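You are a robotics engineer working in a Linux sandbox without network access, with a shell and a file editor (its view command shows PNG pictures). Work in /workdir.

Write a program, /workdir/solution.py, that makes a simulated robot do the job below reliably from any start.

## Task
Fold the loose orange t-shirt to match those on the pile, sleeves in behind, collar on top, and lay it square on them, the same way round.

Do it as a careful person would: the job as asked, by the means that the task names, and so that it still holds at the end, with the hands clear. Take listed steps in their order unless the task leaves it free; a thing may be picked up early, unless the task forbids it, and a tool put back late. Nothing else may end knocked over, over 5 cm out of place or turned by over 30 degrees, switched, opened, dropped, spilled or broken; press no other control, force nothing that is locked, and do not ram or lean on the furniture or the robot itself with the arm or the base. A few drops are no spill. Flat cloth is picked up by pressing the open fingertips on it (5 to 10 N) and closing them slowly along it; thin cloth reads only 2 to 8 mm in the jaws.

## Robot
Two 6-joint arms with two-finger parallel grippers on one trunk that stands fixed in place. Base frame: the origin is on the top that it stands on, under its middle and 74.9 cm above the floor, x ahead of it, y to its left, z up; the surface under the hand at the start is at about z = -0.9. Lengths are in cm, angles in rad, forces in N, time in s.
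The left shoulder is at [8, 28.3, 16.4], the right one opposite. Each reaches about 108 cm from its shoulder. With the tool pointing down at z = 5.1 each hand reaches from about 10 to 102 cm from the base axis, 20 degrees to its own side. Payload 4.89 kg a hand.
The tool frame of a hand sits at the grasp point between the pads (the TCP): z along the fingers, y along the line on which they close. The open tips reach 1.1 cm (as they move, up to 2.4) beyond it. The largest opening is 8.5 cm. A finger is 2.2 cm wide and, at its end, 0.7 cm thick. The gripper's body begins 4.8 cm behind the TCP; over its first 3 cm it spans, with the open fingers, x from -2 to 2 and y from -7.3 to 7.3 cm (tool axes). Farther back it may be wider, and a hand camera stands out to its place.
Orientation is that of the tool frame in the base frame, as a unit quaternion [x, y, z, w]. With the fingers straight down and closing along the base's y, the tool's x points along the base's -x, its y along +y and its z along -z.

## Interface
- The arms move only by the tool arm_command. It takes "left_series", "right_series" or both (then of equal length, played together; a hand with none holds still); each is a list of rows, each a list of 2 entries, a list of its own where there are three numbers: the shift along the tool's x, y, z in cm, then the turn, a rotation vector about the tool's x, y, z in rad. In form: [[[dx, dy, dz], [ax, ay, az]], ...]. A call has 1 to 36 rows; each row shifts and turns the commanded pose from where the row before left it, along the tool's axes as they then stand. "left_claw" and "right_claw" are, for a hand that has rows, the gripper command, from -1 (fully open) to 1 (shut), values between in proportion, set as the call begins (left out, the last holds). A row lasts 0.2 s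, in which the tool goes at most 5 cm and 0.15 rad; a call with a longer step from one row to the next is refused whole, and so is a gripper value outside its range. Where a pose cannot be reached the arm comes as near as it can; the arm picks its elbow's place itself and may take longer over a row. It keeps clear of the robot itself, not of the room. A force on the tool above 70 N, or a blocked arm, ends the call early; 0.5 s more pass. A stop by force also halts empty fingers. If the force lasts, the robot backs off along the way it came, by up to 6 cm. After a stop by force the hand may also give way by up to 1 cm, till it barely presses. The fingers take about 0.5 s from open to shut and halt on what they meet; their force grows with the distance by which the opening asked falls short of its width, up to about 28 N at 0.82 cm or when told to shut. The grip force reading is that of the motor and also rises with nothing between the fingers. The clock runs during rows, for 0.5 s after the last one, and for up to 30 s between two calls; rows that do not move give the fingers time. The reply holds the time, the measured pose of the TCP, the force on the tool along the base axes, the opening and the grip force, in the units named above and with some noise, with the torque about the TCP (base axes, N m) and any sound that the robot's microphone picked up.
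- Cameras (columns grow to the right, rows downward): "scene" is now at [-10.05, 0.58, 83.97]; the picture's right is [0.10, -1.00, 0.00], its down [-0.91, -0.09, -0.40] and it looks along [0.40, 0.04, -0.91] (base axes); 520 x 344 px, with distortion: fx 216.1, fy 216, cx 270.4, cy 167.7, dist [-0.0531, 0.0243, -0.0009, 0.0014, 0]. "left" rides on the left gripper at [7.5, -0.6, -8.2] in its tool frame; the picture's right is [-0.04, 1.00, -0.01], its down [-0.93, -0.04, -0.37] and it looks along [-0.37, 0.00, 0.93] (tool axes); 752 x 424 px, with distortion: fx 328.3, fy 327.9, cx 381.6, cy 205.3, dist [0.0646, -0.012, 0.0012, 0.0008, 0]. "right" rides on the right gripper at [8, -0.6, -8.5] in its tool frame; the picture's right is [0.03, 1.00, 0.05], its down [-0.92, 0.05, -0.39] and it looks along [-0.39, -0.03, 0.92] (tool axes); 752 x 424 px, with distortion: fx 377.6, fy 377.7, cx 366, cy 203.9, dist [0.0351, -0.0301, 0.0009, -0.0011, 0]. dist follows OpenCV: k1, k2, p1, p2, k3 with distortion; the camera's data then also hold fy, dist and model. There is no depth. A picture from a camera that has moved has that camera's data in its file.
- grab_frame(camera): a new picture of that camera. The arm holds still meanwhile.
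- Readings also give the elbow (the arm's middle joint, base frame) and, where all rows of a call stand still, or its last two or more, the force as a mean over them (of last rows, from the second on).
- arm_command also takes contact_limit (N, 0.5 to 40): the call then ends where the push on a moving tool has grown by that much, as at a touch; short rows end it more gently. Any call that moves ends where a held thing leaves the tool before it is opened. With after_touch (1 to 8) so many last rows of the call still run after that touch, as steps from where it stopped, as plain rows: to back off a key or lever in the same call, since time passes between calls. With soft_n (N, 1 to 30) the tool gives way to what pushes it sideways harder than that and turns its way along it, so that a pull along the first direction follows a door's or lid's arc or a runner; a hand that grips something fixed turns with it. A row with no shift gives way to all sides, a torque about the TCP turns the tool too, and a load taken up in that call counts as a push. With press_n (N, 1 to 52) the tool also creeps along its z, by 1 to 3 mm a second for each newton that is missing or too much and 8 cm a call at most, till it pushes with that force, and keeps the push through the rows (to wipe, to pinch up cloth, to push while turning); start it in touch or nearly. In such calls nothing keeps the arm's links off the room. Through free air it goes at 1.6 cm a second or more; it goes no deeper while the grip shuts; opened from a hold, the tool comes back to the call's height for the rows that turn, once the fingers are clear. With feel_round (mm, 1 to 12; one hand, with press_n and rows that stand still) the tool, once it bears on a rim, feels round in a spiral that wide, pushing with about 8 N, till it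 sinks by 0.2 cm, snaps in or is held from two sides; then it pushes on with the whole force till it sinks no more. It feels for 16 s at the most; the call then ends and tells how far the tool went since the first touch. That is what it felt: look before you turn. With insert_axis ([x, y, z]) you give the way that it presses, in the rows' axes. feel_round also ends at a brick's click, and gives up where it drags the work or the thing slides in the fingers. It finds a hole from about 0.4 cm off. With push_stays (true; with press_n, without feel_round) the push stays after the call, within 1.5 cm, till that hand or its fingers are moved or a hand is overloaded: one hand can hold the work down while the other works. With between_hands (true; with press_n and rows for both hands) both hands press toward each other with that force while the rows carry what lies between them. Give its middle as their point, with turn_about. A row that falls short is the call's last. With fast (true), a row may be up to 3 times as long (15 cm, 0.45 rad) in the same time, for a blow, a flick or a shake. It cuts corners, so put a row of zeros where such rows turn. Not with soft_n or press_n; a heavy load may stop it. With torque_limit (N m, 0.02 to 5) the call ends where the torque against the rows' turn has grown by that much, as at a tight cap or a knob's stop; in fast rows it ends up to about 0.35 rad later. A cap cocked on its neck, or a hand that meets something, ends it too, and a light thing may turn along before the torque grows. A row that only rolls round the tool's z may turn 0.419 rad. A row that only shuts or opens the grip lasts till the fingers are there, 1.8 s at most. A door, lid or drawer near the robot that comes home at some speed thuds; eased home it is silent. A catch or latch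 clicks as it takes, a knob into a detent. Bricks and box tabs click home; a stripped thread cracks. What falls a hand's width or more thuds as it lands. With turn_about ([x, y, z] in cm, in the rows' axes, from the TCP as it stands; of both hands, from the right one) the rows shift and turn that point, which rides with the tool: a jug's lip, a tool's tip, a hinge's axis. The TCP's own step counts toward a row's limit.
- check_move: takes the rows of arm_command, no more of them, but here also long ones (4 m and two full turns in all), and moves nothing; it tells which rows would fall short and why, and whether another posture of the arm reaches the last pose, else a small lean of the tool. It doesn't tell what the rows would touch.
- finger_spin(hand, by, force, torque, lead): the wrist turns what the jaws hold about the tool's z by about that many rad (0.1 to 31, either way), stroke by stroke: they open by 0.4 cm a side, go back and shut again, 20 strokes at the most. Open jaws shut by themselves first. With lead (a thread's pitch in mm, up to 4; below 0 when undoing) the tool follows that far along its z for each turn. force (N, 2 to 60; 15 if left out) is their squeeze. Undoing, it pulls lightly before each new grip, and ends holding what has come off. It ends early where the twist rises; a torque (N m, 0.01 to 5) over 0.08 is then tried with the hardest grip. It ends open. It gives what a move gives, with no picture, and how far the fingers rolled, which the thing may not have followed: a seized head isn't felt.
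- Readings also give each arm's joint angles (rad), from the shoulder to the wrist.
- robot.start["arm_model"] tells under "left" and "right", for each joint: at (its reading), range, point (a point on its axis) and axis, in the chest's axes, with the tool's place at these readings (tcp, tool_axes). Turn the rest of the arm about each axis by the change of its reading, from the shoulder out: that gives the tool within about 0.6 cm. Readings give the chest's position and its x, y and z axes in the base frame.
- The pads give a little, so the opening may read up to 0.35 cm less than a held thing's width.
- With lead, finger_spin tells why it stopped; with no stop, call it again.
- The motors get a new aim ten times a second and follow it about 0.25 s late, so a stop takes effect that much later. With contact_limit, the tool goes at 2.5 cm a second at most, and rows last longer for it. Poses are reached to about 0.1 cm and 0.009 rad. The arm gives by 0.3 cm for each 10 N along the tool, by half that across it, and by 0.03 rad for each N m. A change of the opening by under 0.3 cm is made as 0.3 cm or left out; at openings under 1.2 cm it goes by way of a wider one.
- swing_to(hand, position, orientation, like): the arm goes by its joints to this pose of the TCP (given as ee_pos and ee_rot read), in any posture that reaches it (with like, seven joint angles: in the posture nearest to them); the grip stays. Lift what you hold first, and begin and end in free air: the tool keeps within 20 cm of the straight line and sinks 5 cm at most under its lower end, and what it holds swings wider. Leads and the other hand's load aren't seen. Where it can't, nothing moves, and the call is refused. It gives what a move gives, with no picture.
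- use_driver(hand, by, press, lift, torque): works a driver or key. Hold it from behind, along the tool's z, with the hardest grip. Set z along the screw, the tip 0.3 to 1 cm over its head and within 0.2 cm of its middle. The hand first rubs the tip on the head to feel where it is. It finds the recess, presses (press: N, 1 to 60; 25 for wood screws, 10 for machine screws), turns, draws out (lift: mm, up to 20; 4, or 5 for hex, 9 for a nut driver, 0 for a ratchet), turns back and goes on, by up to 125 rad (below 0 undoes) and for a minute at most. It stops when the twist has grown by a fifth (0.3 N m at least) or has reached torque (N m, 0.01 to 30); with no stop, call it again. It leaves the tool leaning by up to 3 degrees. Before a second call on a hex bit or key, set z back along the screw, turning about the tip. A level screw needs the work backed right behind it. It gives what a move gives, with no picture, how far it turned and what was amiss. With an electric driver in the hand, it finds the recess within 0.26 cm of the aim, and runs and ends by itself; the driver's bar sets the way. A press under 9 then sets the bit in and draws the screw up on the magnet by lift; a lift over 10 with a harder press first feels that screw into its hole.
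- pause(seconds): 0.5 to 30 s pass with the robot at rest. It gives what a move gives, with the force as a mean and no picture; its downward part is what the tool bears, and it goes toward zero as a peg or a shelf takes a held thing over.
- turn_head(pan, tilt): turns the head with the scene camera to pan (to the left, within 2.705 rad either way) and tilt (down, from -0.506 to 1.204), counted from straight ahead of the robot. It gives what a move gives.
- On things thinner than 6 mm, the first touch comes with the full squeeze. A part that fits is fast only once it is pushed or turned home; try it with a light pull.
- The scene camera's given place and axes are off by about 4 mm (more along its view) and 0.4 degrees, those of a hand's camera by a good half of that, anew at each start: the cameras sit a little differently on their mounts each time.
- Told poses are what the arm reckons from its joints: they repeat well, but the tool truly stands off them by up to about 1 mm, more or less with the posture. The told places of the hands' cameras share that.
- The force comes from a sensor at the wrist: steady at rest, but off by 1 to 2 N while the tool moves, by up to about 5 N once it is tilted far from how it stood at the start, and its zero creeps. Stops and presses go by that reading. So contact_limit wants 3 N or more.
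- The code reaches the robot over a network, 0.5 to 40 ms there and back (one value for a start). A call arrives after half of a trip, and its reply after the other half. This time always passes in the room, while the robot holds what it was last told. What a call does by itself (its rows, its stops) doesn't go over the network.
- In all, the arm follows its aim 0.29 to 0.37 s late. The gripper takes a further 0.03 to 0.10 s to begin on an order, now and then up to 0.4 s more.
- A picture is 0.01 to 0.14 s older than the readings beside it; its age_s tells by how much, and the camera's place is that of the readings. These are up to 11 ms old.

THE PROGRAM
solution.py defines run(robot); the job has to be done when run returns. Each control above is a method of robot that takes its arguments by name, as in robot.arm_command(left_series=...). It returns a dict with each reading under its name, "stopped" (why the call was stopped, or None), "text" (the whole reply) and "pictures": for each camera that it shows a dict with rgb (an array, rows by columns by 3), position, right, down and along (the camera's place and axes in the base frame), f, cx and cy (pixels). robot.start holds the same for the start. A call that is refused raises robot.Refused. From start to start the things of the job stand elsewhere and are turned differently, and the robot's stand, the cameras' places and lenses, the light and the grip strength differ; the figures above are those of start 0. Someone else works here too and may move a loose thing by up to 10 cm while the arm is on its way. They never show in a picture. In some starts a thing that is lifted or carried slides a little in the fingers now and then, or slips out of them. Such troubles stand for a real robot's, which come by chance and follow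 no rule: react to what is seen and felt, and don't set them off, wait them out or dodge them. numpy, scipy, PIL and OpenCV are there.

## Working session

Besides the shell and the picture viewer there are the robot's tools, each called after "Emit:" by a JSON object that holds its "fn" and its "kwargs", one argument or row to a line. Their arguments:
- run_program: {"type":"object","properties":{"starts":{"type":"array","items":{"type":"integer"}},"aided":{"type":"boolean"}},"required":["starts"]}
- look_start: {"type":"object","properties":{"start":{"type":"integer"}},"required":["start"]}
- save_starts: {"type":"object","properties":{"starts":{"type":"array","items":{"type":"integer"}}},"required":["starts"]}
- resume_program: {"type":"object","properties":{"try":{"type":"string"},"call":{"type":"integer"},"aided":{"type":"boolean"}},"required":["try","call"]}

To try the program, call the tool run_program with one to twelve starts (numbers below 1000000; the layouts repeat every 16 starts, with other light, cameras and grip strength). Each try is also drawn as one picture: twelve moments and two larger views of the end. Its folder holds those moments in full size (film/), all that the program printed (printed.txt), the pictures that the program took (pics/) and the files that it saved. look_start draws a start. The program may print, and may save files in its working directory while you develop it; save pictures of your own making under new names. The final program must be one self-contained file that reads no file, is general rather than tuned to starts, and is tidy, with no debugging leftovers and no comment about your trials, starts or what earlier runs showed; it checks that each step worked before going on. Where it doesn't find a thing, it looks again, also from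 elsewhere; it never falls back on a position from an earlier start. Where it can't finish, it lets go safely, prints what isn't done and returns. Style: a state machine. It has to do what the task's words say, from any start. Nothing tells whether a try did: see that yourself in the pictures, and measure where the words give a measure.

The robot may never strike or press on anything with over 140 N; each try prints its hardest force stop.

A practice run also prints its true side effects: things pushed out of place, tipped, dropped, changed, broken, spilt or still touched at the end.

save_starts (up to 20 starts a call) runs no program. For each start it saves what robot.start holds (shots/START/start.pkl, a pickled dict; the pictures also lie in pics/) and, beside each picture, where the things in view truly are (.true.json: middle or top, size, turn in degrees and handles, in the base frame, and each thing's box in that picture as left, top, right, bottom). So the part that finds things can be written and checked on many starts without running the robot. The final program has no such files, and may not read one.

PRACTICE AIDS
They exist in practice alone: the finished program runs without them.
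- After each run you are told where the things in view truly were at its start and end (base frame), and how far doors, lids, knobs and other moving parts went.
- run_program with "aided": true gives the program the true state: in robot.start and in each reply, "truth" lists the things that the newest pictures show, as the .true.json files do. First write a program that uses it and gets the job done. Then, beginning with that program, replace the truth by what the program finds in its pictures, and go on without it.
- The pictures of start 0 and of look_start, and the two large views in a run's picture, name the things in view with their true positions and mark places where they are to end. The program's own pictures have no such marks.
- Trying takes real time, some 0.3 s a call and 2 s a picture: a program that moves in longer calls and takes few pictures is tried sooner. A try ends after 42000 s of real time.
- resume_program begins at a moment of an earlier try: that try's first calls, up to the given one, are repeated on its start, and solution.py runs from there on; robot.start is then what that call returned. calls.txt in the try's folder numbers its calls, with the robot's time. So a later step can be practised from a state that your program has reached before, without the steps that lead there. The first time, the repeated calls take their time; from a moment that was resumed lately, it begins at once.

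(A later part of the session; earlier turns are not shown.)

```bash
cd /workdir && wc -l src/*.py && cat src/a_geometry.py src/b_arm.py
```

```text
   79 src/a_geometry.py
  224 src/b_arm.py
  149 src/c_hands.py
  191 src/d_vision.py
  101 src/e_eyes.py
  155 src/f_folds.py
  163 src/g_job.py
 1062 total
import functools
import itertools
from collections import namedtuple

import cv2
import numpy as np
from scipy import ndimage
from scipy.optimize import least_squares
from scipy.spatial.transform import Rotation

HANDS = ("left", "right")
OTHER = {"left": "right", "right": "left"}
UP = np.array([0.0, 0.0, 1.0])
FINGERS_DOWN = Rotation.from_quat([0, 1, 0, 0])
FULL_OPENING = 8.5


# ---------------------------------------------------------------- geometry

def unit(angle):
    return np.stack([np.cos(angle), np.sin(angle), np.zeros_like(angle)], -1)


def bearing(vector):
    return np.arctan2(vector[..., 1], vector[..., 0])


def wrap(angle):
    return (angle + np.pi) % (2 * np.pi) - np.pi


def length(vector):
    return np.linalg.norm(vector, axis=-1)


class Frame:
    """A level frame on a garment: a runs across it, l toward its collar, h up."""

    def __init__(self, origin, yaw):
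        self.origin, self.yaw = np.array(origin, float), float(yaw)
        self.along, self.across = unit(self.yaw), unit(self.yaw - np.pi / 2)
        self.axes = np.array([self.across, self.along, UP])

    def __call__(self, a, l, h=0.0):
        return self.origin + np.stack(np.broadcast_arrays(a, l, h), -1) @ self.axes

    def local(self, points):
        return (points - self.origin) @ self.axes.T

    def moved(self, a=0.0, l=0.0, h=0.0, turn=0.0):
        return Frame(self(a, l, h), self.yaw + turn)

    def pose(self, a, l, h, yaw=0.0, lean_a=0.0, lean_l=0.0):
        """Tool poses (x, y, z, yaw, lean x, lean y); the wrist leans the way of the lean."""
        a, l, h, yaw, lean_a, lean_l = np.broadcast_arrays(a, l, h, yaw, lean_a, lean_l)
        lean = np.stack([lean_a, lean_l], -1) @ self.axes[:2, :2]
        return np.concatenate([self(a, l, h), (self.yaw + yaw)[..., None], lean], -1)


def orientation(pose):
    """At yaw 0 and no lean the fingers point down and close along the base's y."""
    yaw = pose[..., 3]
    sideways, tilt = ((pose[..., 4:] * unit(yaw + turn)[..., :2]).sum(-1) for turn in (0, np.pi / 2))
    return Rotation.from_euler("ZXY", np.stack([yaw, -tilt, sideways], -1)) * FINGERS_DOWN


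def pose_from(position, quaternion):
    yaw, tilt, sideways = (Rotation.from_quat(quaternion) * FINGERS_DOWN.inv()).as_euler("ZXY")
    return np.r_[position, yaw, (sideways * unit(yaw) - tilt * unit(yaw + np.pi / 2))[:2]]


def finger_reach(opening):
    """How far the fingertips stand out beyond the TCP."""
    return 2.4 - 1.3 * (opening / FULL_OPENING) ** 2


def tip_depth(pose, opening):
    """How far the lower fingertip lies under the TCP."""
    return abs(orientation(pose).as_matrix()[2]) @ (1.1, opening / 2 + 0.7, finger_reach(opening))


# ---------------------------------------------------------------- the arms' reach and room

CLEARANCE = 2.5
# A grip: the jaws either way round, the lean across them, and a tilt along them when high up.
Grip = namedtuple("Grip", "half_turn lean tilt", defaults=(0, 0.0, 0.0))
Hold = namedtuple("Hold", "path balls room cost")
Option = namedtuple("Option", "score paths detail", defaults=(None,))


def gap(centres_a, radii_a, centres_b, radii_b):
    """The least clearance between two sets of balls, for each of a row of postures."""
    square = ((centres_a ** 2).sum(-1)[..., :, None] + (centres_b ** 2).sum(-1)[..., None, :]
              - 2 * centres_a @ np.swapaxes(centres_b, -1, -2))
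    return (np.sqrt(np.abs(square)) - radii_a[:, None] - radii_b).min((-1, -2))


class Arm:
    """One arm, elbow up, as a chain of balls: tells how much room a tool pose leaves."""

    # Balls of the hand in the tool frame: x, y, z, radius.
    HAND = np.array([[0, 1.5, 0, 1.8], [0, -1.5, 0, 1.8], [0, 4.2, -5.5, 2.7], [0, -4.2, -5.5, 2.7],
                     [0, 0, -9, 3.8], [0, 0, -13.5, 4], [-3.3, 0, -9.5, 2.8], [7.5, 0, -10, 2.8]])
    MAST = np.array([[0, 0, 2, 5.5], [2.5, 0, 9, 3.5], [-6, 0, 9, 4], [-8, 0, 3, 4]]
                    + [[-0.27 * (z - 5), 0, z, 2.6] for z in range(12, 82, 4)])
    RADII = np.r_[7.5, 7, 7, 7.5, [5.2] * 7, 7.5, 6.5, 6.5, [4.4] * 7, 5, 4.5, 5.7, 4.5, 5.7, 4.3, 4.3,
                  HAND[:, 3]]
    TRUNK, FOREARM, WRIST, GRIPPER = slice(0, 11), slice(14, 21), slice(21, None), slice(28, None)

    def __init__(self, model, chest):
        point = np.array(model["point"])
        self.base = point[0] + chest
        self.side = np.sign(self.base[1])
        inward = (point[1] - point[0]) / length(point[1] - point[0])
        self.offsets = (point[[1, 3, 5]] - point[0]) @ inward
        self.upper = length(np.cross(point[3] - point[0], inward))
        self.fore = length(point[4] - point[3])
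        self.link = abs((point[6] - point[5]) @ model["axis"][5])
        self.tool = abs((np.array(model["tcp"]) - point[5]) @ model["axis"][6])
        self.swing_limit, self.roll_limit = model["range"][0][1], model["range"][6][1]

    def posture(self, poses):
        """For each pose: the balls' centres, and the room (cm) to joint ends, arm and mast."""
        axes = orientation(poses).as_matrix()
        back = -axes[:, :, 2]
        wrist = poses[:, :3] + self.tool * back
        radius = length((wrist - self.base)[:, :2])
        swing = (bearing(wrist - self.base)
                 + self.side * np.arcsin(np.minimum(self.offsets[2] / radius, 1)))
        outward, inward = unit(swing), unit(swing - self.side * np.pi / 2)
        link = np.cross(back, inward) * self.side
        bend = length(link)
        link /= bend[:, None]
        knuckle = wrist - self.link * link
        span = knuckle - self.offsets[2] * inward - self.base
        reach = length(span)
        cosine = (self.upper ** 2 + reach ** 2 - self.fore ** 2) / (2 * self.upper * reach)
        rise = np.arctan2(span[:, 2], (span * outward).sum(-1)) + np.arccos(np.clip(cosine, -1, 1))
        elbow = self.base + self.upper * (np.cos(rise)[:, None] * outward + np.sin(rise)[:, None] * UP)
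        roll = np.arctan2(-(axes[:, :, 1] * link).sum(-1), -(axes[:, :, 0] * link).sum(-1))
        roll = poses[:, 3] - swing + wrap(roll - poses[:, 3] + swing)

        foot = np.broadcast_to(self.base, wrist.shape)
        upper_side, fore_side = self.offsets[0] * inward, self.offsets[1] * inward
        chain = [(foot - 10 * UP, 0), (foot, 1), (foot + upper_side, 2), (elbow + upper_side, 8),
                 (elbow + fore_side, 2), (foot + span + fore_side, 8), (knuckle, 2), (wrist, 2),
                 (wrist - 7 * back, 2)]
        balls = [chain[0][0]]
        for (start, _), (end, count) in zip(chain, chain[1:]):
            balls += [start + (end - start) * (k + 1) / count for k in range(count)]
        balls += [poses[:, :3] + axes @ ball[:3] for ball in self.HAND]
        balls, radii = np.stack(balls, 1), self.RADII
        room = [self.upper + self.fore - 0.5 - reach, reach - 15.5, radius - self.offsets[2] - 1.5,
                20 * (self.roll_limit - 0.03 - abs(roll)), 20 * (self.swing_limit - abs(swing)),
                20 * (bend - 0.3), gap(balls, radii, self.MAST[:, :3], self.MAST[:, 3]) - 1.5]
        for part, other in ((self.WRIST, self.TRUNK), (self.GRIPPER, self.FOREARM)):
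            room.append(gap(balls[:, part], radii[part], balls[:, other], radii[other]) - CLEARANCE)
        return balls, np.min(room, 0)

    def polar(self, pose):
        """A pose as seen from the arm's base: bearing, distance, height, yaw against the bearing, lean."""
        offset = pose[..., :2] - self.base[:2]
        result = np.array(pose)
        result[..., 0], result[..., 1] = bearing(offset), length(offset)
        result[..., 3] -= result[..., 0]
        return result

    def cartesian(self, polar):
        result = np.array(polar, float)
        result[..., 3] += result[..., 0]
        result[..., :2] = self.base[:2] + result[..., 1:2] * unit(result[..., 0])[..., :2]
        return result

    def unwound(self, path):
        """The same path with its yaw in the full turn that suits the last joint."""
        yaw = self.polar(path)[:, 3]
        middle = (yaw.max() + yaw.min()) / 2 - 0.25 * self.side
        return path + [0, 0, 0, wrap(middle) - middle, 0, 0]


def subdivided(paths, step, turn):
    """Equally long paths with each leg cut into pieces of at most this step (cm) and turn (rad)."""
    legs = np.diff(paths, axis=1)
    counts = np.maximum(length(legs[..., :3]) / step, length(legs[..., 3:]) / turn).max(0)
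    marks = np.r_[0, np.cumsum(np.maximum(np.ceil(counts), 1))]
    ticks = np.arange(marks[-1] + 1)
    return [np.stack([np.interp(ticks, marks, column) for column in path.T], 1) for path in paths]


def hanging(pose):
    """Nine points spread over the folded shirt as it hangs from a hand."""
    return np.stack([pose[..., :3] + a * unit(pose[..., 3]) - depth * UP
                     for a in (-6, 0, 6) for depth in (3, 10, 17)], -2)


def ranked(options):
    return sorted(options, key=lambda option: -option[0])


def grips(leans=(0.0,), tilts=(0.0,)):
    return [Grip(*values) for values in itertools.product((0, 1), leans, tilts)]


class Planner:
    """Deals paths out to the hands and finds ways through free air."""

    # Room (cm) beyond AMPLE earns nothing; down to TIGHT the robot's own check has the last word.
    AMPLE, TIGHT = 4.0, -1.5

    def __init__(self, start):
        self.arms = {hand: Arm(start["arm_model"][hand], start["chest position"]) for hand in HANDS}
        self.random = np.random.default_rng(0)
        self.pile = None

    def posture(self, hand, poses, on_pile=False):
        """An arm's balls and room at each pose; the pile counts too, unless the work is on it."""
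        balls, room = self.arms[hand].posture(poses)
        if self.pile and not on_pile:
            local = self.pile.frame.local(balls[:, Arm.WRIST])
            nearest = np.clip(local, [*PILE.low, 0], [*PILE.high, PILE.thickness + 0.5])
            room = np.minimum(room, 2 * (length(local - nearest) - Arm.RADII[Arm.WRIST]).min(1))
        return balls, room

    def raised(self, hand):
        """A pose in which the arm hides little from the scene camera."""
        arm = self.arms[hand]
        return arm.cartesian([-0.2 * arm.side, 46, 38, 0, 0, 0])

    def aside(self, hand, swing=0.55):
        """A pose that leaves the middle to the other arm."""
        arm = self.arms[hand]
        return arm.cartesian([swing * arm.side, 45, 40, 0, 0, 0])

    def holds(self, hand, path, choices, on_pile=False):
        """The ways in which one hand has room to do a path with one of these grips."""
        aloft = np.clip((path[:, 2:3] - path[:, 2].min() - 3) / 25, 0, 1)
        paths = []
        for grip in choices:
            yaw = path[:, 3] + np.pi * grip.half_turn
            lean = grip.lean * unit(yaw) + grip.tilt * aloft * unit(yaw + np.pi / 2)
            place = path[:, :3] + finger_reach(0) * lean
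            paths.append(self.arms[hand].unwound(np.c_[place, yaw, path[:, 4:] + lean[:, :2]]))
        balls, room = (np.split(values, len(paths)) for values in self.posture(hand, np.vstack(paths), on_pile))
        return [Hold(paths[k], balls[k], min(room[k].min(), self.AMPLE), 13 * grip.lean ** 2 + abs(grip.tilt))
                for k, grip in enumerate(choices) if room[k].min() > self.TIGHT]

    def share(self, paths, choices, on_pile=False):
        """The best few ways to give two paths to the two hands."""
        options = []
        for left_path, right_path in (paths, paths[::-1]):
            lefts = self.holds("left", left_path, choices, on_pile)
            rights = lefts and self.holds("right", right_path, choices, on_pile)
            pairs = ranked((min(left.room, right.room) - left.cost - right.cost, left, right)
                           for left, right in itertools.product(lefts, rights))
            for score, left, right in pairs[:80]:
                if sum(option.score >= score for option in options) >= 4:
                    break
                between = gap(left.balls, Arm.RADII, right.balls, Arm.RADII).min() - CLEARANCE
                if between > self.TIGHT:
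                    options.append(Option(min(score, between - left.cost - right.cost),
                                          {"left": left.path, "right": right.path}))
        return ranked(options)

    def alone(self, hand, path, choices, on_pile=False):
        """The ways for one hand to do a path while the other arm stands aside."""
        idle = np.array([self.aside(OTHER[hand], swing) for swing in (-0.2, 0.15, 0.55, 1.0)])
        others, _ = self.posture(OTHER[hand], idle)
        options = []
        for hold in self.holds(hand, path, choices, on_pile):
            rooms = [min(hold.room, gap(hold.balls, Arm.RADII, balls, Arm.RADII).min() - CLEARANCE)
                     for balls in others]
            if max(rooms) > self.TIGHT:
                options.append(Option(max(rooms) - hold.cost, {hand: hold.path, OTHER[hand]: idle[np.argmax(rooms)]},
                                      hand))
        return ranked(options)

    def room(self, paths, laden):
        """The room at each pose of both hands' paths; from a laden hand hangs the folded shirt."""
        balls, rooms = zip(*(self.posture(hand, paths[hand]) for hand in HANDS))
        rooms = [*rooms, gap(balls[0], Arm.RADII, balls[1], Arm.RADII) - CLEARANCE]
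        if laden:
            cloth, trunk = hanging(paths[laden]), balls[HANDS.index(laden)][:, Arm.TRUNK]
            rooms += [gap(cloth, np.full(9, 2.5), Arm.MAST[:, :3], Arm.MAST[:, 3]),
                      gap(cloth, np.full(9, 2.5), trunk, Arm.RADII[Arm.TRUNK])]
        return np.min(rooms, 0)

    def routes(self, starts, goals, laden=None):
        """Yields clear ways to the goals: the plain arch first, then ever wider detours."""
        share = np.linspace(0, 1, 25)[:, None]
        arch = np.sin(np.pi * share) ** 0.75
        for spread in np.linspace(0, 1.5, 900):
            paths = {hand: np.tile(starts[hand], (len(share), 1)) for hand in HANDS}
            for hand, goal in goals.items():
                arm = self.arms[hand]
                start, end = arm.polar(starts[hand]), arm.polar(goal)
                detour = spread * self.random.normal(0, [0.3, 8, 8, 0.5, 0.15, 0.15])
                detour[2] = abs(detour[2]) + min(length(goal[:2] - starts[hand][:2]) / 5, 4)
                pace = np.exp(spread * self.random.normal(0, 0.5, 6))
                progress = share * pace / (1 + share * (pace - 1))
                paths[hand] = arm.cartesian(start + progress * (end - start) + arch * detour)
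            room = self.room(paths, laden)
            if room.min() >= min(room[0], room[-1], 2.5) - 0.3:
                yield paths
```

```bash
cd /workdir && cat src/c_hands.py src/f_folds.py
```

```text
# ---------------------------------------------------------------- moving the hands

EMPTY_JAWS = 0.05


class Trouble(Exception):
    """A step did not work; the job has to take stock before it goes on."""


class Hands:
    """Runs paths of poses on the robot and checks that they were followed."""

    def __init__(self, robot, planner):
        self.robot, self.planner, self.reading = robot, planner, robot.start
        self.holding, self.trail = [], []  # the hands that hold cloth, and both hands' poses since the grasp

    def pose(self, hand):
        pose = pose_from(self.reading[hand + "_ee_pos"], self.reading[hand + "_ee_rot"])
        joints = self.reading[hand + "_joint angles"]
        wound = self.planner.arms[hand].side * (joints[6] - joints[0])
        pose[3] = wound + wrap(pose[3] - wound)
        return pose

    def opening(self, hand):
        return self.reading[hand + "_gripper_width"]

    @staticmethod
    def rows(path):
        rotations = orientation(path)
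        inverse = rotations[:-1].inv()
        shifts, turns = inverse.apply(np.diff(path[:, :3], axis=0)), (inverse * rotations[1:]).as_rotvec()
        return np.stack([shifts, turns], 1).tolist()

    def command(self, rows, opening=None, **options):
        for hand in rows:
            options[hand + "_series"] = rows[hand]
            if opening is not None:
                options[hand + "_claw"] = float(1 - 2 * opening / FULL_OPENING)
        self.reading = self.robot.arm_command(**options)
        if opening:
            self.holding = []

    def stay(self, hands, count, opening=None, **options):
        self.command({hand: np.zeros((count, 2, 3)).tolist() for hand in hands}, opening, **options)
        if self.reading["stopped"]:
            raise Trouble(self.reading["stopped"])

    def follow(self, paths, step=2.5, turn=0.12, opening=None, **options):
        """Goes through the poses of these paths, from where the hands are."""
        both = np.broadcast_arrays(*(paths.get(hand, self.pose(hand)) for hand in HANDS))
        fine = np.stack(subdivided([np.vstack([self.pose(hand), path]) for hand, path in zip(HANDS, both)],
                                   step, turn), 1)
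        for first in range(0, len(fine) - 1, 36):
            leg = fine[first:first + 37]
            self.command({hand: self.rows(leg[:, HANDS.index(hand)]) for hand in paths}, opening, **options)
            misses = length((leg - [self.pose(hand) for hand in HANDS])[..., :3]).max(1)
            self.trail += list(leg[:misses.argmin()])
            if self.reading["stopped"] and "contact_limit" not in options:
                raise Trouble(self.reading["stopped"])
            if misses[-1] > 1.5 and not options:
                raise Trouble("an arm fell short of its path")
            if any(self.opening(hand) < EMPTY_JAWS for hand in self.holding):
                raise Trouble("the cloth slipped out of the jaws")

    def shift(self, shifts, **options):
        self.follow({hand: self.pose(hand) + np.r_[shift, 0, 0, 0] for hand, shift in shifts.items()},
                    **options)

    def in_reach(self, paths):
        """Asks the robot itself about paths that begin where the hands are."""
        count = len(next(iter(paths.values())))
        picks = np.linspace(0, count - 1, min(count, 37)).round().astype(int)
        try:
            reply = self.robot.check_move(**{hand + "_series": self.rows(paths[hand][picks]) for hand in paths})
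        except self.robot.Refused:
            return False
        return "would fall short" not in reply["text"]

    def travel(self, paths, opening=None, laden=None):
        """Goes through free air to where these paths begin, if the way and the paths are in reach."""
        starts = {hand: self.pose(hand) for hand in HANDS}
        paths = {hand: np.atleast_2d(path) for hand, path in paths.items()}
        count = max(map(len, paths.values()))
        routes = self.planner.routes(starts, {hand: paths[hand][0] for hand in paths}, laden)
        for route in itertools.islice(routes, 4):
            if self.in_reach({hand: np.vstack([route[hand][:-1:2], np.broadcast_to(paths[hand], (count, 6))])
                              for hand in paths}):
                step, turn = (2.5, 0.09) if laden else (4.8, 0.14)
                self.follow({hand: route[hand][2::2] for hand in paths}, step, turn, opening)
                return True
        return False

    def begin(self, options, opening=None, laden=None):
        """Travels to the beginning of the best option that is in reach, and returns that option."""
        for option in ranked(options)[:10]:
            if self.travel(option.paths, opening, laden):
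                return option
        raise Trouble("no way to reach the work")

    def touch(self, poses, force=7):
        """Sets the open fingertips where those of the shut hand are at these poses, and presses them on."""
        near, low = {}, {}
        for hand, pose in poses.items():
            back = np.r_[orientation(pose).apply(-UP), 0, 0, 0]
            low[hand] = pose + back * (0.3 + finger_reach(self.opening(hand)) - finger_reach(0))
            near[hand] = low[hand] + 1.7 * back
        self.follow(near)
        self.follow(low, step=0.5, contact_limit=6)
        for _ in range(6):
            self.stay(poses, 5, press_n=force)
            if min(self.reading[hand + "_force"][2] for hand in poses) > 0.65 * force:
                return
        raise Trouble("the fingers feel nothing under them")

    def pinch(self, hands, least):
        """Shuts the pressing fingers along the cloth."""
        self.stay(hands, 1, opening=0, press_n=7)
        self.take_hold(hands, least)

    def scoop(self, poses, least):
        """Shuts the pressing fingers on an edge while going to these poses, so the inner finger stays put."""
        openings = np.linspace(self.opening(next(iter(poses))), 1.3, 6)
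        steps = {hand: (pose - self.pose(hand)) / 5 for hand, pose in poses.items()}
        for before, after in zip(openings, openings[1:]):
            goals = {}
            for hand, step in steps.items():
                pose = self.pose(hand)
                goals[hand] = pose + step
                goals[hand][2] = pose[2] + tip_depth(pose + step, after) - tip_depth(pose, before)
            self.follow(goals, opening=after, press_n=6)
        self.take_hold(poses, least)

    def take_hold(self, hands, least):
        self.shift(dict.fromkeys(hands, 0.5 * UP), opening=0)
        self.holding, self.trail = list(hands), []
        if min(map(self.opening, hands)) < least:
            raise Trouble("the jaws hold too little cloth")

    def put_back(self):
        """Takes held cloth back the way it came, lets go of it and draws the hands clear."""
        held = any(self.opening(hand) > EMPTY_JAWS for hand in self.holding)
        self.holding = []
        if held and self.trail:
            self.follow(dict(zip(HANDS, np.swapaxes(self.trail[::-1], 0, 1))), step=3)
        for hand in HANDS:
            self.stay([hand], 2, opening=min(max(self.opening(hand), 4), FULL_OPENING))
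        self.shift({hand: max(18 - self.pose(hand)[2], 0) * UP for hand in HANDS})


# ---------------------------------------------------------------- the folds

# Each path begins above its grasp, then at it; its last two poses draw the opened fingers clear.
ON_CLOTH = 2.6
FOLD_LINE = HALF_WIDTH + 0.65
HEM_BITE, PACKET_BITE = 3.6, 4.4
HANGING_LENGTH = 18.6
LEANING_GRIPS = grips(leans=(0.0, -0.3, 0.3, -0.5, 0.5))
HEM_GRIPS = grips(leans=(0.0, -0.15, 0.15))
TURN_OVER_GRIPS = grips(leans=(0.0, -0.3, 0.3, -0.5, 0.5), tilts=(0.0, -0.45, 0.45))
LAYING_POSES = 11
SLEEVE_GRASP, ARC, SCOOP_LEAN, LAY_START, LAY_END, BULGE = (24.4, 33.4), 1.0, (0.15, 0.15), 42.6, 25.0, 1.0


def caught_places(shirt, pile):
    """The places on the shirt's edge that reach into the pile."""
    local = pile.frame.local(shirt.frame(*shirt.shape.edge.T))[:, :2]
    return shirt.shape.edge[((local > PILE.low + 1) & (local < PILE.high - 1)).all(1)]


def pull_clear_paths(shirt, pile):
    """Holds the pile down and draws the shirt out of it by the edge across from the caught part."""
    caught, middle, edge = caught_places(shirt, pile), shirt.shape.middle, shirt.shape.edge
    away = (middle - caught.mean(0)) / length(middle - caught.mean(0))
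    ahead = (edge - middle) @ away
    grasp = edge[np.argmax(ahead - 3 * length(edge - middle - ahead[:, None] * away))] - 2.5 * away
    pull = np.ptp(caught @ away) + 8
    places = grasp + np.outer([0, 0, 0.2, 1, 1, 1], pull * away)
    hold = np.clip(pile.frame.local(shirt.frame(*caught.mean(0)))[:2], PILE.low + 8, PILE.high - 8)
    return [shirt.frame.pose(*places.T, [10, ON_CLOTH, 3.8, 3.8, 6, 14], bearing(away)),
            pile.frame.pose(*hold, PILE.thickness + np.array([8, 2.4, 2.4, 2.4, 6, 10]))]


def turn_over_paths(shirt, spot, side):
    """Lifts the shirt by a fold line and lays it face down on the spot; the short side falls on its back."""
    start, end = shirt(-side * FOLD_LINE / 2, 21), spot(-30 * side, 21)
    phase = np.linspace(0, np.pi, 13)
    bars = [Frame(start + share * (end - start) + height * UP, shirt.yaw + share * (spot.yaw - shirt.yaw))
            for share, height in zip((1 - np.cos(phase)) / 2, 23 + 21 * np.sin(np.minimum(phase, np.pi / 2)))]
    share = np.linspace(0, 1, LAYING_POSES)
    return [np.vstack([shirt.pose(-side * FOLD_LINE, l, [10, ON_CLOTH]),
                       [bar.pose(0, l - 21, 0) for bar in bars],
                       spot.pose(side * (39 * share - 30), l, 37.8 - 34.8 * share, lean_a=0.5 * side * share),
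                       spot.pose(13 * side, l, [5, 14], lean_a=[0.5 * side, 0])]) for l in (40.2, 2.0)]


def side_paths(shirt, side):
    """Takes sleeve and hem corner of the face-down shirt and lays that side over its back."""
    share = np.linspace(0, 1, 17)[1:]
    paths = []
    for a, l in (SLEEVE_GRASP, (15.0, 2.0)):
        radius = a - FOLD_LINE
        across = FOLD_LINE + radius * np.cos(np.pi * share) + share
        height = 2.9 + 0.5 * share + (0.75 * radius + 2.25 * (ARC - 1)) * np.sin(np.pi * share)
        paths.append(np.vstack([shirt.pose(side * a, l, [10, ON_CLOTH]),
                                shirt.pose(side * across, l, height, lean_a=-0.6 * side * share),
                                shirt.pose(side * (across[-1] - 3), l, [5.4, 14], lean_a=[-0.6 * side, 0])]))
    return paths


def hem_paths(shirt, stretch=0.0, tilt=0.5):
    """Takes the strip by its hem, the wrists leaning apart, and lays the hem on the shoulders."""
    share = np.linspace(0, 1, 23)
    end = 44.2 + stretch - HEM_BITE
    along = HEM_BITE - 0.3 + (end - HEM_BITE) * (1 - np.cos(np.pi * share)) / 2
    height = 3.2 + 1.3 * share + 12.5 * np.sin(np.pi * share)
    return [np.vstack([shirt.pose(5.9 * side, HEM_BITE / 2 - 0.7, [10, ON_CLOTH + 0.4], np.pi / 2, 0.3 * side, -0.08),
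                       shirt.pose(5.9 * side, along, height, np.pi / 2, 0.3 * side, (tilt + 0.1) * share - 0.1),
                       shirt.pose(5.9 * side, end + 4.5, [6, 14], np.pi / 2, 0.3 * side, [tilt, 0])])
            for side in (-1, 1)]


def lift_path(packet):
    """Takes the packet by its crease and peels it off the table till it hangs."""
    rise = np.linspace(0, 1, 4)
    return np.vstack([packet.pose(0, CREASE + PACKET_BITE / 2 - 0.85 - 1.8 * SCOOP_LEAN[0], [10, ON_CLOTH + 3.7 * SCOOP_LEAN[0]], np.pi / 2, lean_l=-SCOOP_LEAN[0]),
                      packet.pose(0, CREASE + PACKET_BITE - 0.65 - 2 * SCOOP_LEAN[1] + (HANGING_LENGTH - 1.5) * np.r_[rise, 1],
                                  3.4 + np.r_[HANGING_LENGTH * rise, HANGING_LENGTH + 8], np.pi / 2, lean_l=-SCOOP_LEAN[1] * np.r_[1 - rise, 0])])


def lay_path(pile, tilt):
    """Lays the hanging packet on the pile, collar end first. The last three poses let go of it."""
    def by_lower_finger(l, h, lean, opening):
        reach, half = finger_reach(opening), opening / 2 + 0.7
        return pile.pose(0, l - reach * np.sin(lean) + half * np.cos(lean),
                         PILE.thickness + h + reach * np.cos(lean) + half * np.sin(lean), np.pi / 2, lean_l=-lean)

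    clear = 2.9 - 4.2 * np.sin(tilt)
    down = np.linspace((LAY_START, HANGING_LENGTH + 0.5, 0), (LAY_END, max(clear, 1.15), tilt), 7)
    down += np.outer(np.sin(np.linspace(0, np.pi, 7)), (-BULGE, BULGE, 0))
    release = [(LAY_END - 1.05 + 2.4 * tilt, clear, tilt), (20.0, clear + 0.2, tilt), (19.0, 10, 0)]
    return np.array([by_lower_finger(LAY_START + 0.7, HANGING_LENGTH + 3, 0, 0.9)]
                    + [by_lower_finger(*point, 0.9) for point in down]
                    + [by_lower_finger(*point, 3.5) for point in release])


def lay_options(planner, pile, hand, grip):
    """The ways to lay the packet on the pile for a hand that took it up with this grip."""
    turned = [Grip(1 - grip.half_turn, grip.lean, tilt) for tilt in (0.0, -0.35, 0.35)]
    return ranked(option._replace(score=option.score - 5 * (0.6 - tilt)) for tilt in (0.6, 0.45, 0.3, 0.1)
                  for option in planner.alone(hand, lay_path(pile, tilt), turned, on_pile=True))


def lay_scores(planner, pile):
    """How well each hand and grip can lay the packet on the pile."""
    ways = {choice: lay_options(planner, pile, *choice) for choice in itertools.product(HANDS, LEANING_GRIPS)}
    return {choice: options[0].score for choice, options in ways.items() if options}


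def lift_options(planner, packet, scores):
    """The ways to take up the packet from which it can be laid on the pile."""
    return ranked(Option(min(option.score, score), option.paths, (hand, grip))
                  for (hand, grip), score in scores.items()
                  for option in planner.alone(hand, lift_path(packet), [grip]))


def spots(view, free, shirt):
    """Places where the turned shirt lies on the free table, as (score, frame, side), best first."""
    margin = -view.outside(free)
    middles = np.array([(x, y, shirt.origin[2]) for x in range(24, 69, 4) for y in range(-32, 33, 4)])
    found = []
    for side, turn in itertools.product((-1, 1), np.linspace(-1.6, 1.6, 17)):
        frame = Frame(np.zeros(3), shirt.yaw + turn).moved(l=-22)
        margins = view.at(margin, middles[:, None] + frame(*HALF[-side].edge[::4].T)).min(1)
        found += [(min(least, 4) - 0.5 * abs(turn), Frame(middle + frame.origin, frame.yaw), side)
                  for middle, least in zip(middles, margins) if least > 0]
    return ranked(found)


def turn_over_options(planner, shirt, pile, places):
    """The ways to turn the shirt over onto a spot where all later steps are in reach."""
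    scores = lay_scores(planner, pile)
    scores = {choice: score + Planner.AMPLE - max(scores.values()) for choice, score in scores.items()}
    scores = {choice: score for choice, score in scores.items() if score > 2}
    sides = [side for side in (-1, 1)
             if planner.share([path[:3] for path in turn_over_paths(shirt, shirt, side)], TURN_OVER_GRIPS)]
    options, best = [], -np.inf
    for score, spot, side in [place for place in places if place[2] in sides][:1200]:
        steps = (lambda: planner.share([path[[1, 8, 14, 20, 24, 25]] for path in hem_paths(spot)], HEM_GRIPS),
                 lambda: planner.share([path[[1, 9, 18, 19]] for path in side_paths(spot, -side)], LEANING_GRIPS),
                 lambda: lift_options(planner, spot, scores),
                 lambda: planner.share(turn_over_paths(shirt, spot, side), TURN_OVER_GRIPS))
        for step in steps:
            ways = step() if score > best else []
            if not ways:
                break
            lack = Planner.AMPLE - ways[0].score
            score -= lack + lack ** 2 / 4
        else:
            options += [Option(score - rank, way.paths, Sighting(HALF[-side], spot))
                        for rank, way in enumerate(ways[:3])]
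            best = max(best, score)
    return ranked(options)
```

```bash
cd /workdir && cat src/d_vision.py src/e_eyes.py
```

```text
# ---------------------------------------------------------------- the shirt's pattern

# Places on the shirt as (across from its middle, along from its hem).
HALF_WIDTH, CREASE = 8.85, 22.3
COLLAR = [(6.6, 43.8), (5.3, 44.9), (2.7, 43.8), (0, 43.5)]
OPEN_SIDE = [(16.65, 0), (16.65, 26.2), (20.3, 24.8), (26, 33.8), (14.5, 40.8), *COLLAR]
SHUT_SIDE = [(HALF_WIDTH, 0), (HALF_WIDTH, 42.8), *COLLAR]
PACKET_SIDE = [(HALF_WIDTH, CREASE), (HALF_WIDTH, 43.5)]
PILE_SIDE = [(7.6, 23.4), (8.3, 24.5), (HALF_WIDTH, 34), (HALF_WIDTH, 42.8), *COLLAR]
PRINT = np.array([(7.1, 22.1), (2.5, 30.3), (1.7, 32), (0, 32.8), (-1.8, 32), (-2.5, 30.3), (-1.7, 28.5),
                  (0.6, 27.9), (-0.7, 25.7), (-2.9, 28.9), (-7.1, 22.1)])


def filled(size, corners):
    image = np.zeros(size, np.uint8)
    return cv2.fillPoly(image, [np.round(corners * 16).astype(np.int32)], 1, shift=4) > 0


class Shape:
    """How the shirt looks from above at one stage of the job."""

    def __init__(self, left, right, thickness, face_up=False, fixed_size=True):
        self.outline = np.vstack([right, np.multiply(left, (-1, 1))[::-1]])
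        self.low, self.high = self.outline.min(0), self.outline.max(0)
        self.middle = (self.low + self.high) / 2
        self.thickness, self.face_up, self.fixed_size = thickness, face_up, fixed_size
        self.open_sides = [side for side, half in ((-1, left), (1, right)) if half is OPEN_SIDE]
        cloth, logo = (filled((700, 700), (corners + (35, 5)) * 10) for corners in (self.outline, PRINT))
        contours, _ = cv2.findContours(np.uint8(cloth & ~(logo & face_up)), cv2.RETR_LIST, cv2.CHAIN_APPROX_NONE)
        self.edge = np.vstack(contours)[::5, 0] / 10 - (35, 5)

    def stencil(self, turn, cell):
        """Weights round the middle: for orange on the cloth, against it on the print and round a pile."""
        radius = int(38 / cell)
        rotation = Rotation.from_euler("z", turn).as_matrix()[:2, :2]
        cloth, logo = (filled((2 * radius + 1,) * 2, (corners - self.middle) @ rotation.T / cell + radius)
                       for corners in (self.outline, PRINT))
        weights = cloth * np.where(logo & self.face_up, -3.0, 1.0)
        if self is PILE:
            weights -= 0.6 * (abs(ndimage.distance_transform_edt(~cloth) * cell - 5.5) < 1.5)
        return weights * cell ** 2


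FACE_UP = Shape(OPEN_SIDE, OPEN_SIDE, 0.6, face_up=True)
FACE_DOWN = Shape(OPEN_SIDE, OPEN_SIDE, 0.6)
HALF = {-1: Shape(OPEN_SIDE, SHUT_SIDE, 0.8), 1: Shape(SHUT_SIDE, OPEN_SIDE, 0.8)}  # by the open side
STRIP = Shape(SHUT_SIDE, SHUT_SIDE, 1.0, fixed_size=False)
PACKET = Shape(PACKET_SIDE, PACKET_SIDE, 1.6, fixed_size=False)
PILE = Shape(PILE_SIDE, PILE_SIDE, 5.4, face_up=True)
STACK = Shape(PILE_SIDE, PILE_SIDE, 7.4, face_up=True, fixed_size=False)
STAGES = [FACE_UP, FACE_DOWN, HALF[-1], HALF[1], STRIP, PACKET]


# ---------------------------------------------------------------- reading pictures

# The stretch tells how much wider and longer than its shape a thing is.
Sighting = namedtuple("Sighting", "shape frame agreement stretch", defaults=(0.0, (0.0, 0.0)))


def project(picture, points):
    """Columns and rows of points in a picture; far outside it for points that it can't show."""
    rays = points - picture["position"]
    depth = np.maximum(rays @ picture["along"], 1e-3)
    x, y = rays @ picture["right"] / depth, rays @ picture["down"] / depth
    k1, k2, p1, p2, k3 = picture.get("dist", np.zeros(5))
    r2 = x * x + y * y
    radial = 1 + r2 * (k1 + r2 * (k2 + r2 * k3))
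    column = picture["cx"] + picture["f"] * (x * radial + 2 * p1 * x * y + p2 * (r2 + 2 * x * x))
    row = picture["cy"] + picture.get("fy", picture["f"]) * (y * radial + 2 * p2 * x * y + p1 * (r2 + 2 * y * y))
    return [np.where(r2 < 2.6, pixel, -99).astype(np.float32) for pixel in (column, row)]


def largest(mask):
    labels, _ = ndimage.label(mask)
    return mask & (labels == np.bincount(labels[mask], minlength=1).argmax())


class View:
    """A picture laid flat on the level of a frame, as a grid of square cells."""

    def __init__(self, picture, frame, low, high, cell):
        self.picture, self.frame, self.low, self.cell = picture, frame, np.array(low), cell
        self.a, self.l = np.meshgrid(*(np.arange(start, end, cell) for start, end in zip(low, high)))
        self.points = frame(self.a, self.l)
        self.rgb = cv2.remap(np.float32(picture["rgb"]) + 1, *project(picture, self.points), cv2.INTER_LINEAR)
        red, green, blue = np.moveaxis(self.rgb, -1, 0)
        self.orange = (green < 0.74 * red) & (blue < 0.62 * red) & (red > 35)

    @classmethod
    def of(cls, picture, shape, frame, margin, cell=0.2):
        return cls(picture, frame.moved(h=shape.thickness), shape.low - margin, shape.high + margin, cell)

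    def seen(self):
        """The cells that lie in the picture with no part of the robot before them."""
        rays = self.points - self.picture["position"]
        rays /= length(rays)[..., None]
        seen = ndimage.binary_erosion(self.rgb[..., 0] > 0, border_value=1)
        for ball in self.picture["robot"]:
            offset = ball[:3] - self.picture["position"]
            if length(offset) > 20:
                seen &= rays @ offset < np.sqrt(offset @ offset - (ball[3] + 1) ** 2)
        return seen

    def cells(self, points):
        """The columns and rows of the grid in which these points show."""
        eye, local = self.frame.local(np.array(self.picture["position"])), self.frame.local(points)
        return ((eye + (local - eye) * eye[2] / (eye[2] - local[..., 2:]))[..., :2] - self.low) / self.cell

    def at(self, values, points):
        columns, rows = np.moveaxis(self.cells(points), -1, 0)
        return ndimage.map_coordinates(values, [rows, columns], order=1, mode="nearest")

    def outside(self, mask):
        """How far each cell lies outside a mask; negative inside it."""
        distance = ndimage.distance_transform_edt
        return np.where(mask, 0.5 - distance(mask), distance(~mask) - 0.5) * self.cell

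    def covered_by(self, thing):
        """The cells that show the top or the sides of a sighted thing."""
        corners = np.vstack([thing.frame(*thing.shape.outline.T, h) for h in (0, thing.shape.thickness)])
        return filled(self.a.shape, cv2.convexHull(np.float32(self.cells(corners)))[:, 0])


def match(view, shapes, yaws, near, ignored=False):
    """The shape and its frame that cover the most orange and the least else, with its middle in near."""
    votes = np.where(view.orange, 1.0, -1.0) * (view.seen & ~np.asarray(ignored))
    found = []
    for shape, yaw in itertools.product(shapes, yaws):
        stencil = shape.stencil(yaw - view.frame.yaw, view.cell)
        scores = cv2.filter2D(votes, -1, stencil, borderType=cv2.BORDER_CONSTANT)[near]
        frame = Frame(view.points[near][scores.argmax()], yaw).moved(*-shape.middle)
        found.append((scores.max(), shape, frame))
    return max(found, key=lambda entry: entry[0])[1:]


def fit(picture, shape, frame):
    """Slides and turns a shape's edges onto those in a picture; tells what share of them agrees."""
    view = View.of(picture, shape, frame, 8)
    distance = ndimage.gaussian_filter(view.outside(view.orange), 1)
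    edge = shape.edge[view.at(view.outside(view.seen), view.frame(*shape.edge.T)) < -1]
    if len(edge) < 0.45 * len(shape.edge):
        return Sighting(shape, frame)
    growth = (edge - (0, shape.low[1])) / (shape.high - shape.low) * (not shape.fixed_size)

    def misses(change):
        moved = view.frame.moved(*change[:2], turn=change[2] / 30)
        return np.r_[view.at(distance, moved(*(edge + growth * change[3:]).T)), change[3:]]

    change, limit = np.zeros(5), np.array([np.inf, np.inf, np.inf, 3.5, 3.5])
    for scale in (1.5, 0.4):
        change = least_squares(misses, change, bounds=(-limit, limit), loss="cauchy", f_scale=scale).x
    return Sighting(shape, frame.moved(*change[:2], turn=change[2] / 30), np.mean(abs(misses(change)) < 1.2),
                    change[3:])


def stereo_rise(pictures, shape, frame):
    """How much higher than supposed a shape lies: the level on which two pictures agree best."""
    def detail(picture, rise):
        grey = np.log(View.of(picture, shape, frame.moved(h=rise), 2).rgb + 8)
        return ndimage.gaussian_filter(grey, (1, 1, 0)) - ndimage.gaussian_filter(grey, (3, 3, 0))

    first, second = (View.of(picture, shape, frame, 2) for picture in pictures)
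    cloth = filled(first.a.shape, first.cells(first.frame(*shape.outline.T)))
    used = (first.outside(cloth) < 0.5) & (first.outside(first.seen & second.seen) < -3)
    rises, likeness = np.arange(-3, 3.01, 0.1), []
    for rise in rises:
        one, other = (np.tanh(30 * detail(picture, rise)[used]) for picture in pictures)
        likeness.append((one * other).sum())
    return rises[np.argmax(ndimage.gaussian_filter1d(likeness, 1.5))]


def free_table(view, shirt, pile, bases):
    """The cells of the table top on which the shirt may be laid."""
    cloth = view.covered_by(shirt)
    colour = np.log(ndimage.gaussian_filter(view.rgb, (1, 1, 0)) + 1)
    ring = (abs(view.outside(cloth) - 3) < 1.5) & view.seen & ~view.orange
    change = colour - np.median(colour[ring], axis=0)
    shade = change.mean(-1)
    bare = (length(change - shade[..., None]) < 0.075) & (abs(shade + 0.15) < 0.5) & view.seen
    own = view.outside(filled(view.a.shape, view.cells(shirt.frame(*shirt.shape.outline.T)))) < 2
    top = ndimage.binary_opening(bare | own, iterations=3)
    top &= largest(top | (view.outside(view.covered_by(pile)) < 4))
    hull = filled(top.shape, cv2.convexHull(np.float32(np.argwhere(top)[:, ::-1]).copy())[:, 0])
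    free = hull & (view.outside(top | ~view.seen | view.covered_by(pile)) < 1)
    free &= view.outside(filled(top.shape, view.cells(pile.frame(*PILE.outline.T)))) > 1.5
    for base in bases:
        free &= abs(view.points - base)[..., :2].max(-1) > 11
    return free & (length(view.points[..., :2]) > 8)


# ---------------------------------------------------------------- looking

LEAST_AGREEMENT = 0.55
Mount = namedtuple("Mount", "place lean spread rows")


def camera_mount(start, hand):
    """A hand camera's place on the tool and its window above the fingertips."""
    picture = start["pictures"][hand]
    inverse = Rotation.from_quat(start[hand + "_ee_rot"]).inv()
    place = inverse.apply(np.subtract(picture["position"], start[hand + "_ee_pos"]))
    along = inverse.apply(picture["along"])
    pitch = np.arctan2(-along[0], along[2])
    top, bottom = pitch - np.arctan(picture["cy"] / picture["f"]), np.arctan2(place[0] - 1.4, 1.3 - place[2])
    spread = np.array([0.85 * picture["cx"] / picture["f"], np.tan((bottom - top) / 2)])
    return Mount(place, (top + bottom) / 2, spread, int(picture["cy"] + picture["f"] * np.tan(bottom - pitch)))


class Eyes:
    """Finds things with the scene camera and measures them with a hand camera."""

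    def __init__(self, hands):
        self.hands, self.robot, self.planner = hands, hands.robot, hands.planner
        self.mounts = {hand: camera_mount(self.robot.start, hand) for hand in HANDS}

    def picture(self, camera, laden=None):
        """A picture, with the balls of all that may stand before the table."""
        picture = dict(self.robot.grab_frame(camera=camera)["pictures"][camera])
        if camera in self.mounts:
            picture["rgb"] = picture["rgb"][:self.mounts[camera].rows]
        balls = [np.c_[arm.posture(self.hands.pose(hand)[None])[0][0], Arm.RADII]
                 for hand, arm in self.planner.arms.items()]
        if laden:
            balls.append(np.c_[hanging(self.hands.pose(laden)), np.full(9, 6.5)])
        picture["robot"] = np.vstack([Arm.MAST, *balls])
        return picture

    def overviews(self):
        """Yields scene pictures, each with the head or the arms placed differently."""
        for posture, pan in itertools.product((self.planner.raised, self.planner.aside), (0, -1.0, 1.0)):
            goals = {hand: posture(hand) for hand in HANDS}
            if pan == 0 and not self.hands.travel(goals, FULL_OPENING):
                for hand in HANDS + HANDS[:1]:
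                    self.hands.travel({hand: goals[hand]}, FULL_OPENING)
            self.robot.turn_head(pan=pan, tilt=1.2)
            yield self.picture("scene")

    def look_down(self, thing, offsets):
        """Pictures taken straight down on a sighted thing, from these offsets beside its middle."""
        shape, options = thing.shape, []
        corners = thing.frame(*shape.outline.T, shape.thickness)
        for (hand, mount), turn in itertools.product(self.mounts.items(), np.arange(12) * np.pi / 6):
            frame = thing.frame.moved(*shape.middle, shape.thickness, turn)
            needed = ((abs(frame.local(corners)[:, :2]).max(0) + (8, 3.5)) / mount.spread).max()
            for height in {min(needed, 64), min(needed, 54)}:
                path = frame.pose(offsets, 0, height, lean_l=mount.lean)
                path[:, :3] -= orientation(path).apply(mount.place)
                for option in self.planner.alone(hand, path, [Grip()]):
                    twist = abs(self.planner.arms[hand].polar(option.paths[hand][0])[3])
                    options.append(option._replace(score=option.score - (2 * needed - height) / 5 - twist / 4))
        _, paths, hand = self.hands.begin(options, FULL_OPENING)
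        pictures = []
        for pose in paths[hand]:
            self.hands.follow({hand: [pose, pose]})
            pictures.append(self.picture(hand))
        return pictures

    def measure(self, thing, level_known):
        """A closer sighting of a thing; a second picture gives its level, unless that is known."""
        pictures = self.look_down(thing, [0] if level_known else [-8, 0])
        rise = 0 if level_known else stereo_rise(pictures, thing.shape, thing.frame)
        sighting = fit(pictures[-1], thing.shape, thing.frame.moved(h=rise))
        if sighting.agreement < LEAST_AGREEMENT:
            raise Trouble("the hand camera does not show what the scene camera found")
        return sighting


def table_view(picture, height, cell=0.8):
    return View(picture, Frame(height * UP, 0), (-95, -45), (95, 105), cell)


def find(picture, shapes, table, expected=None, pile=None):
    """The one of these shapes that a scene picture shows best, anywhere or round an expected sighting."""
    level = np.mean([shape.thickness for shape in shapes])
    view = table_view(picture, table + level)
    middle, radius, yaws = np.zeros(3), 88, np.arange(0, 2 * np.pi, 0.1)
    if expected:
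        middle, radius = expected.frame(*expected.shape.middle), 26
        yaws = expected.frame.yaw + np.arange(-0.6, 0.61, 0.075)
    near = length((view.points - middle)[..., :2]) < radius
    shape, frame = match(view, shapes, yaws, near, view.covered_by(pile) if pile else False)
    return fit(picture, shape, frame.moved(h=-level))


def has_moved(thing, before, now):
    """Whether the orange round a thing differs between two scene pictures."""
    old, new = (View.of(picture, thing.shape, thing.frame, 6, cell=0.4) for picture in (before, now))
    changed = ndimage.binary_opening((old.orange ^ new.orange) & old.seen & new.seen, np.ones((3, 3)))
    return changed.sum() * old.cell ** 2 > 10
```

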